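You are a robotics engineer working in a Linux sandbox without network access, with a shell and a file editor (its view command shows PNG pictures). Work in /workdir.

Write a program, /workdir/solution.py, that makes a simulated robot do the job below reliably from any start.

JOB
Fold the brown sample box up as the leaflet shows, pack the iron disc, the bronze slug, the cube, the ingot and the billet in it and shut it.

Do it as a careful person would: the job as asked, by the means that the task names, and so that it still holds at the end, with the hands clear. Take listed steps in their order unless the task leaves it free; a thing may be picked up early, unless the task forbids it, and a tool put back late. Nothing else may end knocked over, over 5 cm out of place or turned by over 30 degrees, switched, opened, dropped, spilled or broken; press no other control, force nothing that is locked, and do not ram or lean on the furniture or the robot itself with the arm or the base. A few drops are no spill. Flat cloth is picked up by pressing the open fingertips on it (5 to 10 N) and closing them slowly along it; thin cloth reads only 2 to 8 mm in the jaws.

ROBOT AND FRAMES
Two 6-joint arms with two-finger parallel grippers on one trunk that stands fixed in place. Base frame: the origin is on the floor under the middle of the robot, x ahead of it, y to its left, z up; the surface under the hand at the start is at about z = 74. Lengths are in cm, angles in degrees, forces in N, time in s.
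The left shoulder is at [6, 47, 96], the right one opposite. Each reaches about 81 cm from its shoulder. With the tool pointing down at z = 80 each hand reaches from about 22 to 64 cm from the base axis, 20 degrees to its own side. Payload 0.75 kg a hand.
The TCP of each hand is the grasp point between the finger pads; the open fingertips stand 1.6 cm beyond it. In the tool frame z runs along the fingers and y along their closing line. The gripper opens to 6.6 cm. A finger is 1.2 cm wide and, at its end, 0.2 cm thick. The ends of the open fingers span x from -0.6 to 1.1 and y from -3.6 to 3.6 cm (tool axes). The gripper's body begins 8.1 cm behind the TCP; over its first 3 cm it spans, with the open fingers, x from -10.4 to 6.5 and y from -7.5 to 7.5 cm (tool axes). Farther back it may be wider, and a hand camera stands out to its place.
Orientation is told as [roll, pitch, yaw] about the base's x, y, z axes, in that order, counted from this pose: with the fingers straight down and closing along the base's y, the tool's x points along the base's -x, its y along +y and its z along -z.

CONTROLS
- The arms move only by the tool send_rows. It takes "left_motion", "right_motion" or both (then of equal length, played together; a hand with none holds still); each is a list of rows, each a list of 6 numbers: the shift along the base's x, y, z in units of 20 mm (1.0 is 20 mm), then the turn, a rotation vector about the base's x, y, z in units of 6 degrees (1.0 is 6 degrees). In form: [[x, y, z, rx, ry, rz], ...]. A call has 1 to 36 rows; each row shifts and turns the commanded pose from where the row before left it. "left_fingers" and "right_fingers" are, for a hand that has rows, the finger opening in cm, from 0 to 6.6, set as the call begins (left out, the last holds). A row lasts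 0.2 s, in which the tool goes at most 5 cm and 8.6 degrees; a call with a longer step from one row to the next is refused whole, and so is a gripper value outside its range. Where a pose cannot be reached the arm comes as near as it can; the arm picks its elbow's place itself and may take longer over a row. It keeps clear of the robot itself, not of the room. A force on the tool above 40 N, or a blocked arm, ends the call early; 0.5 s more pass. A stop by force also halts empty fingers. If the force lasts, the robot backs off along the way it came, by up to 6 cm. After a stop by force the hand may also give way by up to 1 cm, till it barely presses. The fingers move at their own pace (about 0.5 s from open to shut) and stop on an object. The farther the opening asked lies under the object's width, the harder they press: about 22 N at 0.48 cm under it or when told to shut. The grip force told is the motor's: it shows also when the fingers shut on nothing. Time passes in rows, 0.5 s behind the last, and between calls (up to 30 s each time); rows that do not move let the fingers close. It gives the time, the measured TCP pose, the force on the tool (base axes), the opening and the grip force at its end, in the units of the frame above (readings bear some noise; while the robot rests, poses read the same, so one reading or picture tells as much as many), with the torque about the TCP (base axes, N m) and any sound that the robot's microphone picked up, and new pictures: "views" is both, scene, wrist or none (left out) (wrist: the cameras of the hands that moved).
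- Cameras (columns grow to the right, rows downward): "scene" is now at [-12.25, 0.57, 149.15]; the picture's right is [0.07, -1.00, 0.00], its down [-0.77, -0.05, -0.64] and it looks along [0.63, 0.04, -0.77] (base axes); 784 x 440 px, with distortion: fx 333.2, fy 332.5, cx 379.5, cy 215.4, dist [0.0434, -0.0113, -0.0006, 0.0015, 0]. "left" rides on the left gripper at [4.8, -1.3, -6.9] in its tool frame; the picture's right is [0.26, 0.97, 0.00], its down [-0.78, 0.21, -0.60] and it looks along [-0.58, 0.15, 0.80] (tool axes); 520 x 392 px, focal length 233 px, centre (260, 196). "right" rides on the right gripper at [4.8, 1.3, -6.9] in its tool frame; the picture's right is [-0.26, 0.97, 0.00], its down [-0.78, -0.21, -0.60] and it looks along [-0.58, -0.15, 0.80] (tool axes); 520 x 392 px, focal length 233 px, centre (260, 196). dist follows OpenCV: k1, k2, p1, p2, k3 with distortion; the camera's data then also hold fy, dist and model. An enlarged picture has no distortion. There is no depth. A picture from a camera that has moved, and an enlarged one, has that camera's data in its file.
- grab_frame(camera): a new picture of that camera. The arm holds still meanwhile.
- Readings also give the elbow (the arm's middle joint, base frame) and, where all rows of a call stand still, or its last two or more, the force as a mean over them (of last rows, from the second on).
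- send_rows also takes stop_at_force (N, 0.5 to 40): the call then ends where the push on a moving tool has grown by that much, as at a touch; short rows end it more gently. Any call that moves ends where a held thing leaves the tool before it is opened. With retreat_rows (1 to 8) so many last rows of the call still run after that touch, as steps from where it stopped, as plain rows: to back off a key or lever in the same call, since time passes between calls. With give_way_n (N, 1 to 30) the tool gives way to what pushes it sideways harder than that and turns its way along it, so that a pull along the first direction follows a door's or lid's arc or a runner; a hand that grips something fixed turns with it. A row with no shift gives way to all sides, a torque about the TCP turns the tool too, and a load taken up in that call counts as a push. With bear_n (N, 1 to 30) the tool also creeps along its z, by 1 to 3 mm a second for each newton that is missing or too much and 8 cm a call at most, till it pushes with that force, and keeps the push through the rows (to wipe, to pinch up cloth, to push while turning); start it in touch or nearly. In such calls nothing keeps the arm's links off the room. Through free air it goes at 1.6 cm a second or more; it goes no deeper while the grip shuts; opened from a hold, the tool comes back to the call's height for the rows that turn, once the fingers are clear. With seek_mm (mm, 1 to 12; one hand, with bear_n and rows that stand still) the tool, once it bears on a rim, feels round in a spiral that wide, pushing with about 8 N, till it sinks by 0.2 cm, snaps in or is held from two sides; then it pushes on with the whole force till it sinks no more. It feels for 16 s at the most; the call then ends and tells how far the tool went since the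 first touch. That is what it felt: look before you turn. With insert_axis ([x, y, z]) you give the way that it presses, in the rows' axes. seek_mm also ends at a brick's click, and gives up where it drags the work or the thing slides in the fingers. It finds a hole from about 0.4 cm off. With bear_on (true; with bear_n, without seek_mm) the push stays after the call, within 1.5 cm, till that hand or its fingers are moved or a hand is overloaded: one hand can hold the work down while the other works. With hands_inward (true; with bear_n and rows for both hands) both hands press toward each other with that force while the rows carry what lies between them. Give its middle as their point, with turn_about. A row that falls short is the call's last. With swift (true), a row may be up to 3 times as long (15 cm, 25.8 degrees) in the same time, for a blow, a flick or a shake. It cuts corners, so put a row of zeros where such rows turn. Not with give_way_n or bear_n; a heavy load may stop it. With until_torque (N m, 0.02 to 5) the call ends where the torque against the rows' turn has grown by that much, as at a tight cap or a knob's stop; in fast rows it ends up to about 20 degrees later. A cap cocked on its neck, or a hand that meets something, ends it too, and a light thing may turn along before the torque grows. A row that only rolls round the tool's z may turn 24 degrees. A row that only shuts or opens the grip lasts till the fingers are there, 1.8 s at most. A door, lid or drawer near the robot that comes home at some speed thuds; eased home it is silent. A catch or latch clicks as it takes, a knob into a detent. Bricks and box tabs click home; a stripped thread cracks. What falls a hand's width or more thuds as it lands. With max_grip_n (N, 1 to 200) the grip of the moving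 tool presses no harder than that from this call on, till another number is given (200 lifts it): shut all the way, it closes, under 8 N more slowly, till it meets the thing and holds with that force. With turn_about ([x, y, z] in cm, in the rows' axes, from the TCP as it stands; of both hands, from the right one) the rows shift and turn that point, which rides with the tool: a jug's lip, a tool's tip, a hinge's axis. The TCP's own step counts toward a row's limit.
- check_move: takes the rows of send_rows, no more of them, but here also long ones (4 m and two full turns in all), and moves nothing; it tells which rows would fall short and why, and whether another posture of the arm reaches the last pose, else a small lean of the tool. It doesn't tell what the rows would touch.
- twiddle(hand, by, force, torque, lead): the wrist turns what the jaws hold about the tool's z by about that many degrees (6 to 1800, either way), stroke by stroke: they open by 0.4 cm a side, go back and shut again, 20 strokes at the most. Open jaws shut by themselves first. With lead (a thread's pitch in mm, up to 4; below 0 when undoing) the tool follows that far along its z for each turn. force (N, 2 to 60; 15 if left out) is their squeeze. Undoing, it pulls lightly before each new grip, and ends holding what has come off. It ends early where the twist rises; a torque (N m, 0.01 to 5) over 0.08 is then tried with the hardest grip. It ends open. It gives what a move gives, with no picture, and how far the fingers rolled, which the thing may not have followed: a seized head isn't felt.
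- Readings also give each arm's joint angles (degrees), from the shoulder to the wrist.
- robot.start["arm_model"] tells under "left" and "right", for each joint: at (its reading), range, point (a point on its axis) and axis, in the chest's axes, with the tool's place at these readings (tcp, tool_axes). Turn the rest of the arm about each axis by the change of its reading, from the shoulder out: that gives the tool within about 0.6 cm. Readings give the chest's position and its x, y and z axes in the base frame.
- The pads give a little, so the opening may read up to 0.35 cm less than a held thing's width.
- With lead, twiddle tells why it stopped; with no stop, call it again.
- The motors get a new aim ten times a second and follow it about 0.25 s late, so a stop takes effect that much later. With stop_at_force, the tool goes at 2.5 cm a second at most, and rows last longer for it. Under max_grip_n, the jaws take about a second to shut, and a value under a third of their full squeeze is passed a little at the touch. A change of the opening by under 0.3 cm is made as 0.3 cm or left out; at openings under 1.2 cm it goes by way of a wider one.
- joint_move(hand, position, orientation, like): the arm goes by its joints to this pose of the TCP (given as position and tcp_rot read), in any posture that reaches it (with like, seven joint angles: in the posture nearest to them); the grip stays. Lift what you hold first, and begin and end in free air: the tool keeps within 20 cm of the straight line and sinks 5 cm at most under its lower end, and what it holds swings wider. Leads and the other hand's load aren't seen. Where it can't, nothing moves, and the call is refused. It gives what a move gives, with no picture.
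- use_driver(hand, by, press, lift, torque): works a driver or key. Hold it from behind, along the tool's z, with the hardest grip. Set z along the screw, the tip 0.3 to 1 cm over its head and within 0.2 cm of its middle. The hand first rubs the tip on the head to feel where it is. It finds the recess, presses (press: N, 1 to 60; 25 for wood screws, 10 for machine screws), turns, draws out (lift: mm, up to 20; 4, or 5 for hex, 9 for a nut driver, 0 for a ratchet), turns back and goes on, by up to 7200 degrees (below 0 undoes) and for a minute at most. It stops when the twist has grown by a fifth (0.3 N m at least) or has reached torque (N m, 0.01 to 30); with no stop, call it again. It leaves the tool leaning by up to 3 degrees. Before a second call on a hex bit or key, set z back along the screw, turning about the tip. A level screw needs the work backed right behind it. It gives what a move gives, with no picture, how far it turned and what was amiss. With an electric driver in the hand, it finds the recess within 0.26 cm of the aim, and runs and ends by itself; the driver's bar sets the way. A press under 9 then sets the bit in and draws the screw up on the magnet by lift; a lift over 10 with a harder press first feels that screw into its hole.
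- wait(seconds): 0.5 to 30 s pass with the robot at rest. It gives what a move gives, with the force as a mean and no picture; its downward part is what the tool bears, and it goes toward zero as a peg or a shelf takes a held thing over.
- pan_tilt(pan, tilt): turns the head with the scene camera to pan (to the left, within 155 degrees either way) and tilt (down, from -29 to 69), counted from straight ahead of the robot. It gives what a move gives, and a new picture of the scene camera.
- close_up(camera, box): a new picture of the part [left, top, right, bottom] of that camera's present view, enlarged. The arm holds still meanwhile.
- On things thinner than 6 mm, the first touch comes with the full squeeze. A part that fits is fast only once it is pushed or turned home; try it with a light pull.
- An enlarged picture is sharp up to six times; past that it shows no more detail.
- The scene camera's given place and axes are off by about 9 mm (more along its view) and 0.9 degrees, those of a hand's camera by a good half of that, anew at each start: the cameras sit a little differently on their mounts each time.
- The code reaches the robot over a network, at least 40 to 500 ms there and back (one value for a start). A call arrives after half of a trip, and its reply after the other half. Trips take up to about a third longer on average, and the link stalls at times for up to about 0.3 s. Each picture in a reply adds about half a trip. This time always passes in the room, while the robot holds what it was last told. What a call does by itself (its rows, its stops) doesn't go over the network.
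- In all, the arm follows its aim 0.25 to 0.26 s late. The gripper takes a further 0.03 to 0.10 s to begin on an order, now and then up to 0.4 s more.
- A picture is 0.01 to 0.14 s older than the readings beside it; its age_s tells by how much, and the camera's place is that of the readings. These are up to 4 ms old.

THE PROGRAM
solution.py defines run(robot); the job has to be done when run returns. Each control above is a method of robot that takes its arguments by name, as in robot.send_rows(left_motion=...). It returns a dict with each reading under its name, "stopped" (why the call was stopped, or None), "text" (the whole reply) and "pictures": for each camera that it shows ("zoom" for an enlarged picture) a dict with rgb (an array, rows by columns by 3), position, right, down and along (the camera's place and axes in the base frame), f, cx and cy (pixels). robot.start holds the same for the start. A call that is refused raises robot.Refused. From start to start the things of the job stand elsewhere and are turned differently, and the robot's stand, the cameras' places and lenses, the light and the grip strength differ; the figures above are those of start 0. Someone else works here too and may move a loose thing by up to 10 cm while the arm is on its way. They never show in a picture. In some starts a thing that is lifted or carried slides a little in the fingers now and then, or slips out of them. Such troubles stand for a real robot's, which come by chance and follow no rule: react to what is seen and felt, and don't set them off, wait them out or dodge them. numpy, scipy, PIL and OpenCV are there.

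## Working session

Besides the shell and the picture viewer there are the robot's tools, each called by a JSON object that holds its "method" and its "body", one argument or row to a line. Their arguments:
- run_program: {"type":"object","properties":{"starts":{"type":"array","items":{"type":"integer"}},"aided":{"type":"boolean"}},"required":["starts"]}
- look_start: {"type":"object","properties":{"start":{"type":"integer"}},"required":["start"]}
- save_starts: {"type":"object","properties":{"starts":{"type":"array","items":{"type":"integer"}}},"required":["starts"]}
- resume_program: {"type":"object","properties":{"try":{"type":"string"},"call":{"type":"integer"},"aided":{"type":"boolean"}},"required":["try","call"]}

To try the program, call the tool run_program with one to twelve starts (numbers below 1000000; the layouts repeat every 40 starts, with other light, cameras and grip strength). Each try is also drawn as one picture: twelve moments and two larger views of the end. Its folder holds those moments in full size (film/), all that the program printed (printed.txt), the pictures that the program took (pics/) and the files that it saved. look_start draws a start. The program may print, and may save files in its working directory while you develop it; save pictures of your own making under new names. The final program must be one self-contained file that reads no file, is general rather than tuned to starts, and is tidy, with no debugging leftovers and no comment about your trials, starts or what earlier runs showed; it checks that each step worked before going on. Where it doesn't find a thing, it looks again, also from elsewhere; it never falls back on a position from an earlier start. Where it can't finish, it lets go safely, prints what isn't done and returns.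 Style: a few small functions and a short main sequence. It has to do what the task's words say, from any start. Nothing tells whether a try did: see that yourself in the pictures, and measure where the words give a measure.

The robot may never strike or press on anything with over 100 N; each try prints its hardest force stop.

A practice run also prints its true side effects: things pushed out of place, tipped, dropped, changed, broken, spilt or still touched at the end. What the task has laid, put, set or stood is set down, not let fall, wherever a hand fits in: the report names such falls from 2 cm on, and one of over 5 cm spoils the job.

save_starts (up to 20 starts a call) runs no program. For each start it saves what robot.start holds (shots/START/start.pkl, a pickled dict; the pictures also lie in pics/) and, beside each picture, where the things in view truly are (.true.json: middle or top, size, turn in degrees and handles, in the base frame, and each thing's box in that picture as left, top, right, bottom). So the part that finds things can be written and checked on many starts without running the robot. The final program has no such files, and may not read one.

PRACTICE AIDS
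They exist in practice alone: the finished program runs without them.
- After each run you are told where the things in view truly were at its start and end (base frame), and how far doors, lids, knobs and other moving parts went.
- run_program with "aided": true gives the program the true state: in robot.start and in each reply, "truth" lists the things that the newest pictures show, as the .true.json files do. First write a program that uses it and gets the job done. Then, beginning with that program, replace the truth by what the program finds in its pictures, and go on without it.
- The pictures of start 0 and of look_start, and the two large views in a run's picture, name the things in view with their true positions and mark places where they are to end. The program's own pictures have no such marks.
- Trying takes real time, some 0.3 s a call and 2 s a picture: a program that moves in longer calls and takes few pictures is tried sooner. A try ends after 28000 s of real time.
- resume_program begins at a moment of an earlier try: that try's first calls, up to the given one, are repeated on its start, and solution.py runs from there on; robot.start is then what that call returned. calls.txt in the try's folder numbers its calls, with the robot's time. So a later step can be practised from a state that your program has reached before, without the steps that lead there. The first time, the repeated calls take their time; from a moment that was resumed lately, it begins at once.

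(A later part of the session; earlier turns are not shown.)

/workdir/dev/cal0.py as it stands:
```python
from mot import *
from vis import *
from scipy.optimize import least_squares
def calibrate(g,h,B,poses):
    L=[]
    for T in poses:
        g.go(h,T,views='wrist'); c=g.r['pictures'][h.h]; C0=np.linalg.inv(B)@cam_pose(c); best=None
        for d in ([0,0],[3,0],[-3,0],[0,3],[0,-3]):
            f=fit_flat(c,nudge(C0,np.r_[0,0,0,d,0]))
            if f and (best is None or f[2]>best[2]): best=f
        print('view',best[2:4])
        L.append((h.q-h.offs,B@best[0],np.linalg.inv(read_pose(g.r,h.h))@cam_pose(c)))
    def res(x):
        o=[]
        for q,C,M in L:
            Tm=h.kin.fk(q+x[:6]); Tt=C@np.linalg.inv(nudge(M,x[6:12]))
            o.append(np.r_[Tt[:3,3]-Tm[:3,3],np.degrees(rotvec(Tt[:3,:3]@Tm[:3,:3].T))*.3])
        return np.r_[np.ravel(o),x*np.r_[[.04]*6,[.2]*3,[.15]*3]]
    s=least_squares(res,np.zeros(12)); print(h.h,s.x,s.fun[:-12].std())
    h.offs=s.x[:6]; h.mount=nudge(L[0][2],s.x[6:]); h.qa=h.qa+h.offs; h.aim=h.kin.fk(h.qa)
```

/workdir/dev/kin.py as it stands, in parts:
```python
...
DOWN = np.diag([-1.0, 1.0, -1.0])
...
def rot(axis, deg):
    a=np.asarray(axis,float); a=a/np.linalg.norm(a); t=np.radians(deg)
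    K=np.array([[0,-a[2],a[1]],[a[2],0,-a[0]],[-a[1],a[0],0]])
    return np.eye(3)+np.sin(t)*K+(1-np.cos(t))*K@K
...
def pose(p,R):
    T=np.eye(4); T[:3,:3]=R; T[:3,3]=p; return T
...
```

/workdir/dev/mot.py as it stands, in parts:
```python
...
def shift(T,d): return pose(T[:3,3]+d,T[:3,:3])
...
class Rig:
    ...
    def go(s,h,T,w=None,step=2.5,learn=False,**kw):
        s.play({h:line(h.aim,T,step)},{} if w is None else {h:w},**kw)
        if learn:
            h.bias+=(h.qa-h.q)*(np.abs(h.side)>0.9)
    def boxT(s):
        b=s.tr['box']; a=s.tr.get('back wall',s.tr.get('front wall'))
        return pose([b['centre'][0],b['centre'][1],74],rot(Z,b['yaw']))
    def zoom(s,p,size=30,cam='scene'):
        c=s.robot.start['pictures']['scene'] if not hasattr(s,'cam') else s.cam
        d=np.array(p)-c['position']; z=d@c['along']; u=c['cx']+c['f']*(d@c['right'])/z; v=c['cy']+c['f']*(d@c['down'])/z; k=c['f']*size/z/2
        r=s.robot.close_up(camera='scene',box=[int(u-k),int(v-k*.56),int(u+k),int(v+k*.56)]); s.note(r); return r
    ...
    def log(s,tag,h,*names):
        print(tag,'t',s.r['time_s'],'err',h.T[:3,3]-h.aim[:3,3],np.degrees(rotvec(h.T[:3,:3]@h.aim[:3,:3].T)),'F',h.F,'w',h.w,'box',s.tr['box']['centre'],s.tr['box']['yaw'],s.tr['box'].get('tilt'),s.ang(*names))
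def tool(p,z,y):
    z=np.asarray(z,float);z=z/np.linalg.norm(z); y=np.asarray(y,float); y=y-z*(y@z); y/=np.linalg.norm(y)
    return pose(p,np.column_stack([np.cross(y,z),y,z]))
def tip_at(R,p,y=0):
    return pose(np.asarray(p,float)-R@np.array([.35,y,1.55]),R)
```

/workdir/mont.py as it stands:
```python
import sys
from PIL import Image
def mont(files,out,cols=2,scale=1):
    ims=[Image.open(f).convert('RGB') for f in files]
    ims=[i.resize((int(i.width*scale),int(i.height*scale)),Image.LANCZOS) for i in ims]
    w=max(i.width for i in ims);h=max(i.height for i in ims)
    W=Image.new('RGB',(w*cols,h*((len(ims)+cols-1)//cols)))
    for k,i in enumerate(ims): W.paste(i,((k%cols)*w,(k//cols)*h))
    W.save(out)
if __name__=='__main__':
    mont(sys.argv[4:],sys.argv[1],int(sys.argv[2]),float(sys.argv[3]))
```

{"method": "run_program", "body": {
  "starts": [0],
  "aided": true
}}

```text
start 0: the program ran to its end; ended at 55 s after 37 calls; force stops 0; side effects: sample box is still touched; picture: runs/011_start0/film.png
truly, at the start (base frame, cm): brown sample box middle [40.3, -19.9, 74.1], turned -179.0 degrees; iron disc middle [47.8, 10.4, 75.9], turned -101.0 degrees; brown sample box inside top [40.3, -20.1, 74.3], turned -179.0 degrees; bronze slug middle [43.4, 18.3, 75.9], turned -94.0 degrees; cube middle [39.4, 10.2, 76.0], turned -87.0 degrees; ingot middle [35.0, 18.1, 75.9], turned -80.0 degrees; billet middle [31.0, 10.0, 75.9], turned -73.0 degrees; round robin board middle [39.2, 14.2, 74.5], turned -89.0 degrees; brown sample box inner wall middle [40.1, -4.4, 74.1], turned to 0.0 degrees (shut 90.0, open 0.0); brown sample box right side middle [28.9, -20.1, 74.1], turned to 0.0 degrees (shut 90.0, open 0.0); brown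 sample box right front ear middle [28.7, -9.4, 74.1], turned to -0.0 degrees (shut 90.0, open 0.0); brown sample box wall top middle [40.1, -6.9, 74.1], turned to -0.0 degrees (shut 90.0, open 0.0); brown sample box front wall middle [40.1, -9.5, 74.1], turned to -0.0 degrees (shut 90.0, open 0.0); brown sample box right back ear middle [29.0, -30.5, 74.1], turned to 0.0 degrees (shut 90.0, open 0.0); brown sample box back wall middle [40.4, -30.4, 74.1], turned to -0.0 degrees (shut 90.0, open 0.0); brown sample box left side middle [51.7, -19.8, 74.1], turned to 0.0 degrees (shut 90.0, open 0.0)
truly, at the end (base frame, cm): brown sample box middle [41.0, -19.8, 74.1], turned 178.0 degrees; iron disc middle [47.8, 10.4, 75.9], turned -101.0 degrees; brown sample box inside top [41.0, -20.0, 74.3], turned 178.0 degrees; bronze slug middle [43.4, 18.3, 75.9], turned -94.0 degrees; cube middle [39.4, 10.2, 76.0], turned -87.0 degrees; ingot middle [35.0, 18.1, 75.9], turned -80.0 degrees; billet middle [31.0, 10.0, 75.9], turned -73.0 degrees; brown sample box front wall middle [41.4, -9.4, 74.2], turned to 0.6 degrees (shut 90.0, open 0.0); brown sample box inner wall middle [41.6, -4.3, 74.3], turned to 1.0 degrees (shut 90.0, open 0.0); brown sample box wall top middle [41.5, -6.8, 74.2], turned to 1.0 degrees (shut 90.0, open 0.0); brown sample box right side middle [29.6, -19.4, 74.2], turned to 0.0 degrees (shut 90.0, open 0.0); brown sample box left side middle [52.4, -20.3, 74.2], turned to 0.0 degrees (shut 90.0, open 0.0); brown sample box right front ear middle [30.0, -8.7, 74.2], turned to 0.0 degrees (shut 90.0, open 0.0); brown sample box left front ear middle [52.8, -9.6, 74.2], turned to 0.0 degrees (shut 90.0, open 0.0); brown sample box back wall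 middle [40.5, -30.3, 74.1], turned to 0.0 degrees (shut 90.0, open 0.0); brown sample box right back ear middle [29.2, -29.7, 74.2], turned to 0.0 degrees (shut 90.0, open 0.0)
truly, parts that move: brown sample box inner wall turns from 90 (shut) to 0 (open) degrees: 0 at the start, 0 to 1 on the way, 1 at the end; brown sample box right side turns from 90 (shut) to 0 (open) degrees: 0 at the start, 0 to 0 on the way, 0 at the end; brown sample box right front ear turns from 90 (shut) to 0 (open) degrees: -0 at the start, -0 to -0 on the way, 0 at the end; brown sample box wall top turns from 90 (shut) to 0 (open) degrees: -0 at the start, -0 to 1 on the way, 1 at the end; brown sample box front wall turns from 90 (shut) to 0 (open) degrees: -0 at the start, -0 to 1.2 on the way, 0.6 at the end; brown sample box right back ear turns from 90 (shut) to 0 (open) degrees: 0 at the start, 0 to 0 on the way, 0 at the end; brown sample box back wall turns from 90 (shut) to 0 (open) degrees: -0 at the start, -0 to -0 on the way, 0 at the end; brown sample box left side turns from 90 (shut) to 0 (open) degrees: 0 at the start, 0 to 0 on the way, 0 at the end
3333955849120432
[[-1.   -0.01  0.01]
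 [-0.01  0.71 -0.71]
 [-0.   -0.71 -0.71]]
hold t 30.8 err [0.23 0.47 1.27] [ 1.05 -0.32 -0.63] F [-8.1 -8.6 20.6] w 6.61 box [40.7, -19.5, 74.1] -180.0 0 {}
above t 32.7 err [-0.12 -0.15  0.16] [-0.56  0.16 -0.09] F [-3.   3.2  2.7] w 6.61 box [40.7, -19.4, 74.1] -180.0 0 {}
down t 34.0 err [ 0.02 -0.09  0.22] [-0.39 -0.14  0.3 ] F [-3.4  4.4  3.2] w 6.57 box [40.8, -19.4, 74.1] -180.0 0 {}
-18 -0.1 t 35.4 err [0.35 0.17 0.22] [-0.26 -0.05  0.62] F [-4.   4.5  5.6] w 6.57 box [40.8, -19.4, 74.1] -180.0 0 {'inner wall': -0.0, 'wall top': -0.0, 'front wall': 0.0}
-17.5 -0.1 t 36.7 err [0.79 0.58 0.24] [-0.03 -0.36  0.83] F [-4.8 13.6  7.3] w 6.61 box [40.8, -19.4, 74.1] 180.0 0 {'inner wall': -0.0, 'wall top': -0.0, 'front wall': 0.0}
-17 -0.1 t 38.0 err [1.18 0.88 0.21] [ 0.08 -0.36  1.24] F [-6.8 20.  12.1] w 6.61 box [40.9, -19.6, 74.1] 179.0 0 {'inner wall': 0.0, 'wall top': 0.0, 'front wall': 0.1}
-16.6 0 t 39.4 err [1.4  1.17 0.1 ] [ 0.2  -0.37  1.55] F [-6.  20.9 10.9] w 6.61 box [40.9, -19.8, 74.1] 178.0 0 {'inner wall': 0.0, 'wall top': 0.0, 'front wall': 0.1}
-16.6 0.3 t 40.5 err [ 1.38  1.17 -0.19] [ 0.4  -0.56  1.16] F [ 0.  11.   0.7] w 6.61 box [40.9, -19.8, 74.1] 178.0 0 {'inner wall': 0.0, 'wall top': 0.0, 'front wall': 0.1}
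-16.5 0.6 t 41.8 err [ 1.31  1.25 -0.45] [ 0.51 -0.36  1.07] F [ 0.9 13.5 -1. ] w 6.61 box [40.9, -19.8, 74.1] 178.0 0 {'inner wall': 0.0, 'wall top': 0.0, 'front wall': 0.2}
-16.3 1 t 43.1 err [ 1.31  1.45 -0.83] [ 0.71 -0.36  1.17] F [-0.2 11.5 -2.6] w 6.61 box [40.9, -19.8, 74.1] 178.0 0 {'inner wall': 0.0, 'wall top': 0.0, 'front wall': 0.4}
-16 1.6 t 44.6 err [ 1.34  1.69 -1.32] [ 1.24 -0.06  1.3 ] F [-0.2 13.9 -2.3] w 6.61 box [40.9, -19.8, 74.1] 178.0 0 {'inner wall': 0.0, 'wall top': 0.0, 'front wall': 1.2}
-15 2.6 t 46.5 err [-0.05  0.22 -0.72] [0.39 0.48 0.33] F [-1.6  1.2 -0.5] w 6.61 box [40.9, -19.9, 74.1] 178.0 0 {'inner wall': 1.0, 'wall top': 1.0, 'front wall': 0.6}
-13.5 3.5 t 48.7 err [ 0.11  0.14 -0.32] [0.17 0.03 0.19] F [-4.6  4.6  1.6] w 6.61 box [41.0, -19.9, 74.1] 178.0 0 {'inner wall': 1.0, 'wall top': 1.0, 'front wall': 0.6}
-12 4 t 50.8 err [ 0.13  0.16 -0.37] [ 0.32 -0.01  0.26] F [-3.6  5.2  1.3] w 6.61 box [41.0, -19.9, 74.1] 178.0 0 {'inner wall': 1.0, 'wall top': 1.0, 'front wall': 0.6}
-17 5 t 55.1 err [ 0.    0.21 -0.96] [0.6  0.5  0.23] F [ 4.6 -5.2 -2.7] w 6.61 box [41.0, -19.8, 74.1] 178.0 0 {'inner wall': 1.0, 'wall top': 1.0, 'front wall': 0.6}
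```

```bash
cd /workdir && P=runs/011_start0/pics; python3 mont.py pics/a.png 3 0.66 $(ls $P/*_zoom.png)
```

```text
(no output)
```

View /workdir/pics/a.png

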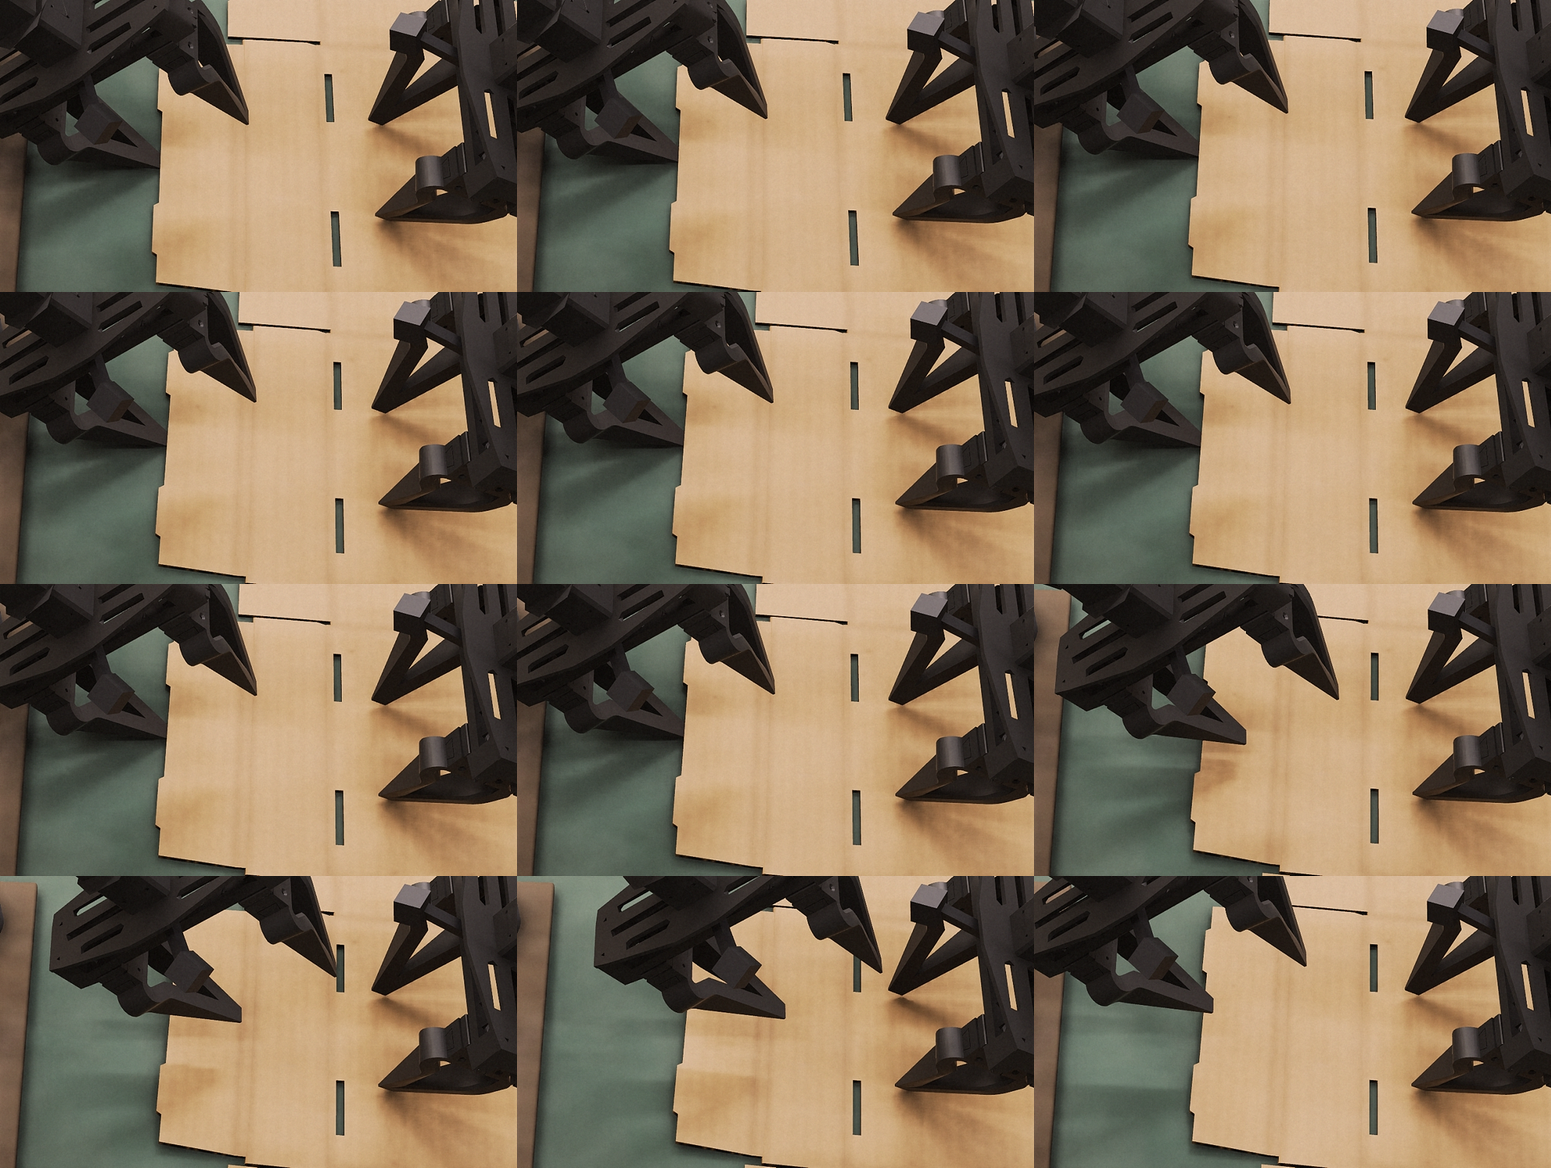

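```bash
cd /workdir
cat >> dev/mot.py <<'E'
class Counter:
    def __init__(s,robot,n=0): s.__dict__.update(robot=robot,n=n,start=robot.start,Refused=robot.Refused)
    def __getattr__(s,k):
        f=getattr(s.robot,k)
        def call(**a):
            r=f(**a); s.n+=1; return r
        return call
def save(g,name):
    d={k:v for k,v in g.__dict__.items() if k!='robot'}; d['n']=g.robot.n; d['cam']=getattr(g,'cam',None) or g.robot.start['pictures']['scene']
    pickle.dump(d,open(name+'.pkl','wb')); print('SAVED',name,'at call',g.robot.n)
def load(robot,path):
    g=Rig.__new__(Rig); g.__dict__.update(pickle.load(open('/workdir/runs/'+path+'.pkl','rb'))); g.robot=Counter(robot,g.n); return g
E
cat > solution.py <<'E'
import sys; sys.path.insert(0,'/workdir/dev')
from cal0 import *
def run(robot):
    g=Rig(Counter(robot)); R=g.R; L=g.L; B=pose([40.27,-19.92,74],rot(Z,-179.3)); R.offs=np.array([-1.57,-0.21,0.09,3.92,0.42,-1.82])
    W=lambda *p:(B@np.r_[p,1])[:3]
    g.go(R,shift(R.aim,[0,-25,0]))
    calibrate(g,L,B,[pose(p,rot(X,-t)@rot(Z,a)@DOWN) for p,t,a in (([38,-3,92],20,0),([36,-5,88],10,50),([38,-5,88],25,90),([36,-6,86],40,30),([36,-5,86],20,-40),([36,-3,88],5,-90),([40,-3,90],30,-40))])
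    save(g,'cal')
    Rr=rot(B[:3,0],-25)@tool([0,0,0],-Z,-B[:3,0])[:3,:3]
    g.go(L,shift(L.aim,[0,8,0]))
    g.go(R,tip_at(Rr,W(0,-3,5)),w=6.6,learn=True); g.go(R,tip_at(Rr,W(0,-3,-.6)),step=.7); g.log('hold',R)
    save(g,'hold')
    N=('inner wall','wall top','front wall')
    for tilt,push,mode in ((45,.6,'fast'),(45,.4,'close'),(58,.5,'fast'),(25,.5,'fast')):
        B=g.boxT(); Rl=rot(B[:3,0],tilt)@tool([0,0,0],-Z,-B[:3,1])[:3,:3]
        g.go(L,tip_at(Rl,W(0,-19,4),3.3),w=6.6,learn=True)
        g.go(L,tip_at(Rl,W(0,-18.5,1),3.3),learn=True,step=1)
        g.go(L,tip_at(Rl,W(0,-18.5,-.1),3.3),step=.4); g.log('down',L)
        g.go(L,tip_at(Rl,W(0,-17.55+push,-.1),3.3),step=.4); g.log('push',L,*N)
        g.robot.close_up(camera='left',box=[100,80,420,260])
        if mode=='fast': g.go(L,tip_at(Rl,W(0,-17.55+push+.5,2),3.3),step=1)
        else: g.go(L,L.aim,w=3.5)
        g.zoom(W(0,-13,2)); g.log(f'{tilt} {mode}',L,*N)
        g.go(L,shift(L.aim,-B[:3,1]*3+Z),w=6.6); g.zoom(W(0,-13,2)); g.log('off',L,*N)
E
```

```text
(no output)
```

{"method": "run_program", "body": {
  "starts": [0],
  "aided": true
}}

```text
start 0: the program ran to its end; ended at 65 s after 47 calls; force stops 0; side effects: sample box is still touched; picture: runs/012_start0/film.png
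truly, at the start (base frame, cm): brown sample box middle [40.3, -19.9, 74.1], turned -179.0 degrees; iron disc middle [47.8, 10.4, 75.9], turned -101.0 degrees; brown sample box inside top [40.3, -20.1, 74.3], turned -179.0 degrees; bronze slug middle [43.4, 18.3, 75.9], turned -94.0 degrees; cube middle [39.4, 10.2, 76.0], turned -87.0 degrees; ingot middle [35.0, 18.1, 75.9], turned -80.0 degrees; billet middle [31.0, 10.0, 75.9], turned -73.0 degrees; round robin board middle [39.2, 14.2, 74.5], turned -89.0 degrees; brown sample box inner wall middle [40.1, -4.4, 74.1], turned to 0.0 degrees (shut 90.0, open 0.0); brown sample box right side middle [28.9, -20.1, 74.1], turned to 0.0 degrees (shut 90.0, open 0.0); brown sample box right front ear middle [28.7, -9.4, 74.1], turned to -0.0 degrees (shut 90.0, open 0.0); brown sample box wall top middle [40.1, -6.9, 74.1], turned to -0.0 degrees (shut 90.0, open 0.0); brown sample box front wall middle [40.1, -9.5, 74.1], turned to -0.0 degrees (shut 90.0, open 0.0); brown sample box right back ear middle [29.0, -30.5, 74.1], turned to 0.0 degrees (shut 90.0, open 0.0); brown sample box back wall middle [40.4, -30.4, 74.1], turned to -0.0 degrees (shut 90.0, open 0.0); brown sample box left side middle [51.7, -19.8, 74.1], turned to 0.0 degrees (shut 90.0, open 0.0)
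truly, at the end (base frame, cm): brown sample box middle [41.0, -19.5, 74.1], turned 180.0 degrees; iron disc middle [47.8, 10.4, 75.9], turned -101.0 degrees; brown sample box inside top [41.0, -19.7, 74.3], turned 180.0 degrees; bronze slug middle [43.4, 18.3, 75.9], turned -94.0 degrees; cube middle [39.4, 10.2, 76.0], turned -86.0 degrees; ingot middle [35.0, 18.1, 75.9], turned -80.0 degrees; billet middle [31.0, 10.0, 75.9], turned -73.0 degrees; brown sample box inner wall middle [41.1, -4.0, 74.3], turned to 1.1 degrees (shut 90.0, open 0.0); brown sample box wall top middle [41.1, -6.5, 74.2], turned to 1.3 degrees (shut 90.0, open 0.0); brown sample box front wall middle [41.1, -9.1, 74.2], turned to 0.6 degrees (shut 90.0, open 0.0); brown sample box right side middle [29.6, -19.4, 74.2], turned to 0.0 degrees (shut 90.0, open 0.0); brown sample box left side middle [52.4, -19.6, 74.2], turned to 0.0 degrees (shut 90.0, open 0.0); brown sample box back wall middle [40.9, -29.9, 74.1], turned to 0.0 degrees (shut 90.0, open 0.0); brown sample box left front ear middle [52.5, -8.9, 74.2], turned to 0.0 degrees (shut 90.0, open 0.0); brown sample box right front ear middle [29.7, -8.7, 74.2], turned to 0.0 degrees (shut 90.0, open 0.0); brown sample box right back ear middle [29.5, -29.8, 74.2], turned to 0.0 degrees (shut 90.0, open 0.0)
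truly, parts that move: brown sample box inner wall turns from 90 (shut) to 0 (open) degrees: 0 at the start, 0 to 3.5 on the way, 1.1 at the end; brown sample box right side turns from 90 (shut) to 0 (open) degrees: 0 at the start, 0 to 0 on the way, 0 at the end; brown sample box right front ear turns from 90 (shut) to 0 (open) degrees: -0 at the start, -0 to -0 on the way, 0 at the end; brown sample box wall top turns from 90 (shut) to 0 (open) degrees: -0 at the start, -0.1 to 4.2 on the way, 1.3 at the end; brown sample box front wall turns from 90 (shut) to 0 (open) degrees: -0 at the start, -0 to 7.7 on the way, 0.6 at the end; brown sample box right back ear turns from 90 (shut) to 0 (open) degrees: 0 at the start, 0 to 0 on the way, 0 at the end; brown sample box back wall turns from 90 (shut) to 0 (open) degrees: -0 at the start, -0 to -0 on the way, 0 at the end; brown sample box left side turns from 90 (shut) to 0 (open) degrees: 0 at the start, 0 to 0 on the way, 0 at the end
 t 35.2 err [ 0.05 -0.1   0.2 ] [-0.35 -0.07  0.17] F [-4.   4.8  4.2] w 6.57 box [40.7, -19.5, 74.1] -180.0 0 {}
push t 36.7 err [1.02 0.62 0.18] [ 0.01 -0.39  0.81] F [-4.5 16.3  9.2] w 6.61 box [40.8, -19.6, 74.1] 180.0 0 {'inner wall': 0.0, 'wall top': -0.0, 'front wall': 0.0}
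45 fast t 38.2 err [ 0.56  1.01 -1.58] [1.77 0.72 0.67] F [-0.4  8.7 -3.3] w 6.61 box [40.9, -19.6, 74.1] 180.0 0 {'inner wall': 0.5, 'wall top': 0.7, 'front wall': 1.0}
off t 39.5 err [ 0.08  0.07 -0.65] [0.52 0.24 0.12] F [ 4.4 -4.4 -2.6] w 6.61 box [40.9, -19.6, 74.1] 180.0 0 {'inner wall': 1.0, 'wall top': 1.1, 'front wall': 0.9}
down t 43.4 err [-0.07 -0.09  0.19] [ 0.11  0.04 -0.1 ] F [-4.8  5.6  3.8] w 6.61 box [40.9, -19.6, 74.1] 180.0 0 {}
push t 44.8 err [0.19 0.17 0.19] [ 0.24 -0.28  0.13] F [-3.9  5.8  4.3] w 6.61 box [40.9, -19.6, 74.1] 180.0 0 {'inner wall': 1.0, 'wall top': 1.1, 'front wall': 1.9}
45 close t 46.1 err [ 0.19  0.24 -0.13] [ 0.34 -0.08  0.13] F [-2.1  4.4  1.4] w 3.53 box [40.9, -19.6, 74.1] 180.0 0 {'inner wall': 3.5, 'wall top': 4.2, 'front wall': 7.7}
off t 47.5 err [-0.13  0.19 -0.52] [ 0.59  0.47 -0.01] F [ 4.5 -3.1 -4. ] w 6.61 box [40.9, -19.6, 74.1] 180.0 0 {'inner wall': 1.4, 'wall top': 1.3, 'front wall': 1.0}
down t 51.7 err [ 0.11 -0.56  1.48] [-1.3  -0.4  -0.09] F [-4.   2.5 11.8] w 6.61 box [40.9, -19.5, 74.1] 180.0 0 {}
push t 53.2 err [ 0.12 -0.07  0.68] [-0.68 -0.12 -0.07] F [-2.6  2.3  5.3] w 6.61 box [41.0, -19.5, 74.1] 180.0 0 {'inner wall': 1.1, 'wall top': 1.0, 'front wall': 0.3}
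58 fast t 54.7 err [-0.13  0.12 -0.47] [ 0.57  0.46 -0.03] F [-0.1  0.2 -3. ] w 6.61 box [41.0, -19.5, 74.1] 180.0 0 {'inner wall': 0.1, 'wall top': -0.1, 'front wall': 0.0}
off t 56.0 err [-0.17  0.16 -0.41] [ 0.24  0.71 -0.05] F [ 4.2 -2.6 -4.1] w 6.61 box [41.0, -19.5, 74.1] 180.0 0 {'inner wall': 0.1, 'wall top': -0.1, 'front wall': 0.0}
down t 60.9 err [-0.   -0.21  0.15] [-0.45 -0.3  -0.28] F [-2.3  2.8  1.8] w 6.61 box [41.0, -19.5, 74.1] 180.0 0 {}
push t 62.4 err [0.2  0.5  0.09] [ 0.17 -0.15  0.27] F [-9.1 14.5  7.9] w 6.61 box [41.0, -19.5, 74.1] 180.0 0 {'inner wall': 0.1, 'wall top': -0.1, 'front wall': 0.0}
25 fast t 63.9 err [ 0.25  0.94 -1.36] [1.3  0.31 0.04] F [-0.5  6.1 -3.4] w 6.61 box [41.0, -19.5, 74.1] 180.0 0 {'inner wall': 1.0, 'wall top': 1.3, 'front wall': 3.0}
off t 65.2 err [-0.04  0.19 -0.77] [ 0.47  0.18 -0.15] F [ 5.  -6.6 -2.1] w 6.61 box [41.0, -19.5, 74.1] 180.0 0 {'inner wall': 1.1, 'wall top': 1.3, 'front wall': 0.6}
```

```bash
cd /workdir && grep -h -A1 SAVED runs/012_start0/printed.txt; grep left runs/012_start0/printed.txt; cat > solution.py <<'E'
import sys; sys.path.insert(0,'/workdir/dev')
from cal0 import *
def run(robot):
    g=load(robot,'012_start0/hold'); R=g.R; L=g.L
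    W=lambda *p:(B@np.r_[p,1])[:3]
    N=('inner wall','wall top','front wall')
    B=g.boxT(); ori=lambda tilt:rot(B[:3,0],tilt)@tool([0,0,0],-Z,-B[:3,1])[:3,:3]
    Rl=ori(40)
    for k in range(2):
        g.go(L,tip_at(Rl,W(0,-19,3),3.3),w=6.6,learn=True)
        g.go(L,tip_at(Rl,W(0,-18.5,1),3.3),learn=True,step=1)
        g.go(L,tip_at(Rl,W(0,-18.5,-.1),3.3),step=.4)
        g.go(L,tip_at(Rl,W(0,-17.1,-.1),3.3),step=.4); g.log('push',L,*N)
        g.go(L,L.aim,w=4.5)
        g.zoom(W(0,-13,2)); g.log(f'close',L,*N)
        if g.tr['front wall']['now']>4: break
    def hinge(a,r): return W(0,-8.16-r*np.cos(np.radians(a)),r*np.sin(np.radians(a)))
    g.go(L,tip_at(Rl,hinge(12,6),3.3),w=6.6,step=.5);g.zoom(W(0,-13,2)); g.log(f'under',L,*N)
    g.go(L,tip_at(Rl,hinge(10,3.5),3.3),w=6.6,step=.5);g.zoom(W(0,-13,2)); g.log(f'under',L,*N)
    for a in (30,50,70,90):
        g.go(L,tip_at(Rl,hinge(a,3.5),3.3),step=.5);g.zoom(W(0,-13,2)); g.log(f'a {a}',L,*N)
        g.go(L,tip_at(Rl,hinge(10,4),3.3),step=.5);g.zoom(W(0,-13,2)); g.log(f'  back',L,*N)
E
```

```text
SAVED cal at call 8
hold t 30.1 err [0.28 0.44 1.24] [ 1.06 -0.55 -0.54] F [-7.8 -7.8 21.5] w 6.61 box [40.6, -19.6, 74.1] -179.0 0 {}
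SAVED hold at call 11
down t 35.2 err [ 0.05 -0.1   0.2 ] [-0.35 -0.07  0.17] F [-4.   4.8  4.2] w 6.57 box [40.7, -19.5, 74.1] -180.0 0 {}
left [ 0.3   0.44 -0.54 -1.2   0.57  1.51  0.31 -0.12 -0.07  0.5   0.27  0.  ] 0.032985967092524916
```

{"method": "resume_program", "body": {
  "try": "012_start0",
  "call": 11,
  "aided": true
}}

```text
start 0: the program ran to its end; ended at 67 s after 32 calls; force stops 0; side effects: sample box is still touched; sample box inner is still touched; picture: runs/013_start0/film.png
truly, at the start (base frame, cm): brown sample box middle [40.3, -19.9, 74.1], turned -179.0 degrees; iron disc middle [47.8, 10.4, 75.9], turned -101.0 degrees; brown sample box inside top [40.3, -20.1, 74.3], turned -179.0 degrees; bronze slug middle [43.4, 18.3, 75.9], turned -94.0 degrees; cube middle [39.4, 10.2, 76.0], turned -87.0 degrees; ingot middle [35.0, 18.1, 75.9], turned -80.0 degrees; billet middle [31.0, 10.0, 75.9], turned -73.0 degrees; round robin board middle [39.2, 14.2, 74.5], turned -89.0 degrees; brown sample box inner wall middle [40.1, -4.4, 74.1], turned to 0.0 degrees (shut 90.0, open 0.0); brown sample box right side middle [28.9, -20.1, 74.1], turned to 0.0 degrees (shut 90.0, open 0.0); brown sample box right front ear middle [28.7, -9.4, 74.1], turned to -0.0 degrees (shut 90.0, open 0.0); brown sample box wall top middle [40.1, -6.9, 74.1], turned to -0.0 degrees (shut 90.0, open 0.0); brown sample box front wall middle [40.1, -9.5, 74.1], turned to -0.0 degrees (shut 90.0, open 0.0); brown sample box right back ear middle [29.0, -30.5, 74.1], turned to 0.0 degrees (shut 90.0, open 0.0); brown sample box back wall middle [40.4, -30.4, 74.1], turned to -0.0 degrees (shut 90.0, open 0.0); brown sample box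 left side middle [51.7, -19.8, 74.1], turned to 0.0 degrees (shut 90.0, open 0.0)
truly, at the end (base frame, cm): brown sample box middle [40.0, -23.0, 74.1], turned 167.0 degrees; iron disc middle [47.8, 10.4, 75.9], turned -101.0 degrees; brown sample box inside top [39.9, -23.2, 74.3], turned 167.0 degrees; bronze slug middle [43.4, 18.3, 75.9], turned -94.0 degrees; cube middle [39.4, 10.2, 76.0], turned -87.0 degrees; ingot middle [35.0, 18.1, 75.9], turned -80.0 degrees; billet middle [31.0, 10.0, 75.9], turned -73.0 degrees; brown sample box wall top middle [43.0, -10.3, 74.2], turned to -0.0 degrees (shut 90.0, open 0.0); brown sample box inner wall middle [43.6, -7.9, 74.1], turned to 0.0 degrees (shut 90.0, open 0.0); brown sample box front wall middle [42.4, -12.8, 74.2], turned to 0.0 degrees (shut 90.0, open 0.0); brown sample box right front ear middle [31.3, -10.0, 74.2], turned to 0.0 degrees (shut 90.0, open 0.0); brown sample box left side middle [51.1, -25.6, 74.2], turned to 0.1 degrees (shut 90.0, open 0.0); brown sample box left front ear middle [53.5, -15.2, 74.2], turned to 0.0 degrees (shut 90.0, open 0.0); brown sample box right side middle [28.8, -20.4, 74.2], turned to 0.1 degrees (shut 90.0, open 0.0); brown sample box back wall middle [37.5, -33.1, 74.1], turned to 0.0 degrees (shut 90.0, open 0.0); brown sample box left back ear middle [48.6, -35.7, 74.2], turned to 0.1 degrees (shut 90.0, open 0.0)
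truly, parts that move: brown sample box inner wall turns from 90 (shut) to 0 (open) degrees: 0 at the start, -0.1 to 1.8 on the way, 0 at the end; brown sample box right side turns from 90 (shut) to 0 (open) degrees: 0 at the start, 0 to 0.1 on the way, 0.1 at the end; brown sample box right front ear turns from 90 (shut) to 0 (open) degrees: -0 at the start, -0 to -0 on the way, 0 at the end; brown sample box wall top turns from 90 (shut) to 0 (open) degrees: -0 at the start, -0.1 to 2 on the way, -0 at the end; brown sample box front wall turns from 90 (shut) to 0 (open) degrees: -0 at the start, -0 to 1.5 on the way, 0 at the end; brown sample box right back ear turns from 90 (shut) to 0 (open) degrees: 0 at the start, 0 to 0 on the way, 0 at the end; brown sample box back wall turns from 90 (shut) to 0 (open) degrees: -0 at the start, -0 to -0 on the way, 0 at the end; brown sample box left side turns from 90 (shut) to 0 (open) degrees: 0 at the start, 0 to 0.1 on the way, 0.1 at the end
push t 36.2 err [0.65 0.54 0.17] [ 0.16 -0.49  0.38] F [-4.9 13.7  8. ] w 6.61 box [40.8, -19.5, 74.1] -180.0 0 {'inner wall': -0.0, 'wall top': -0.0, 'front wall': -0.0}
close t 37.2 err [ 0.89  0.97 -0.43] [ 0.75 -0.47  0.39] F [-0.5 11.5  3.2] w 4.67 box [40.9, -19.8, 74.1] 179.0 0 {'inner wall': 0.0, 'wall top': -0.0, 'front wall': 0.0}
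push t 42.6 err [0.18 0.33 0.17] [0.05 0.01 0.18] F [-4.8  9.4  6.7] w 6.61 box [40.9, -19.7, 74.1] 179.0 0 {'inner wall': -0.0, 'wall top': -0.0, 'front wall': 0.0}
close t 43.6 err [ 0.55  0.88 -0.42] [0.96 0.02 0.4 ] F [-0.8 10.2  2.3] w 4.64 box [41.0, -19.9, 74.1] 179.0 0 {'inner wall': 0.0, 'wall top': 0.0, 'front wall': 0.0}
under t 45.9 err [ 1.65  2.03 -1.22] [ 1.87 -0.14  1.23] F [-3.  21.1  3.5] w 6.61 box [40.9, -21.0, 74.1] 175.0 0 {'inner wall': -0.1, 'wall top': -0.1, 'front wall': 0.2}
under t 48.1 err [ 2.9   2.48 -0.54] [ 1.55 -1.1   2.02] F [-1.4 21.8  4.8] w 6.61 box [40.1, -22.9, 74.1] 168.0 0 {'inner wall': -0.1, 'wall top': -0.1, 'front wall': 0.1}
a 30 t 49.6 err [ 2.92  2.74 -1.19] [ 2.58 -1.1   1.79] F [ 1.9 21.4 -0.1] w 6.61 box [40.1, -22.9, 74.1] 168.0 0 {'inner wall': 1.8, 'wall top': 2.0, 'front wall': 1.5}
  back t 51.1 err [ 2.62  2.   -0.62] [ 1.34 -1.69  1.79] F [13.   2.7  0.7] w 6.61 box [40.1, -22.9, 74.1] 168.0 0 {'inner wall': 0.0, 'wall top': -0.0, 'front wall': 0.0}
a 50 t 53.2 err [ 0.04  0.36 -0.5 ] [0.67 0.11 0.29] F [-5.8  5.9  2. ] w 6.61 box [39.9, -23.1, 74.1] 167.0 0 {'inner wall': 1.2, 'wall top': 1.1, 'front wall': 0.0}
  back t 55.3 err [ 0.03  0.17 -0.33] [0.5  0.07 0.68] F [ 5.1 -7.1 -0.6] w 6.54 box [39.9, -23.1, 74.1] 167.0 0 {'inner wall': 0.0, 'wall top': -0.0, 'front wall': 0.0}
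a 70 t 57.8 err [ 0.18  0.29 -0.39] [0.9  0.06 0.78] F [-4.8  7.5  2.6] w 6.61 box [39.9, -23.1, 74.1] 167.0 0 {'inner wall': 0.0, 'wall top': -0.0, 'front wall': 0.0}
  back t 60.4 err [ 0.04  0.13 -0.35] [0.6  0.27 0.49] F [ 4.7 -7.1 -0.6] w 6.54 box [39.9, -23.0, 74.1] 167.0 0 {'inner wall': 0.0, 'wall top': -0.0, 'front wall': 0.0}
a 90 t 63.3 err [ 0.32  0.35 -0.48] [ 0.73 -0.08  0.65] F [-5.4  7.8  1.3] w 6.61 box [39.9, -23.0, 74.1] 167.0 0 {'inner wall': 0.0, 'wall top': -0.0, 'front wall': 0.0}
  back t 66.2 err [ 0.11  0.16 -0.33] [0.6  0.17 0.59] F [ 4.2 -7.1 -0.8] w 6.54 box [40.0, -23.0, 74.1] 167.0 0 {'inner wall': 0.0, 'wall top': -0.0, 'front wall': 0.0}
```

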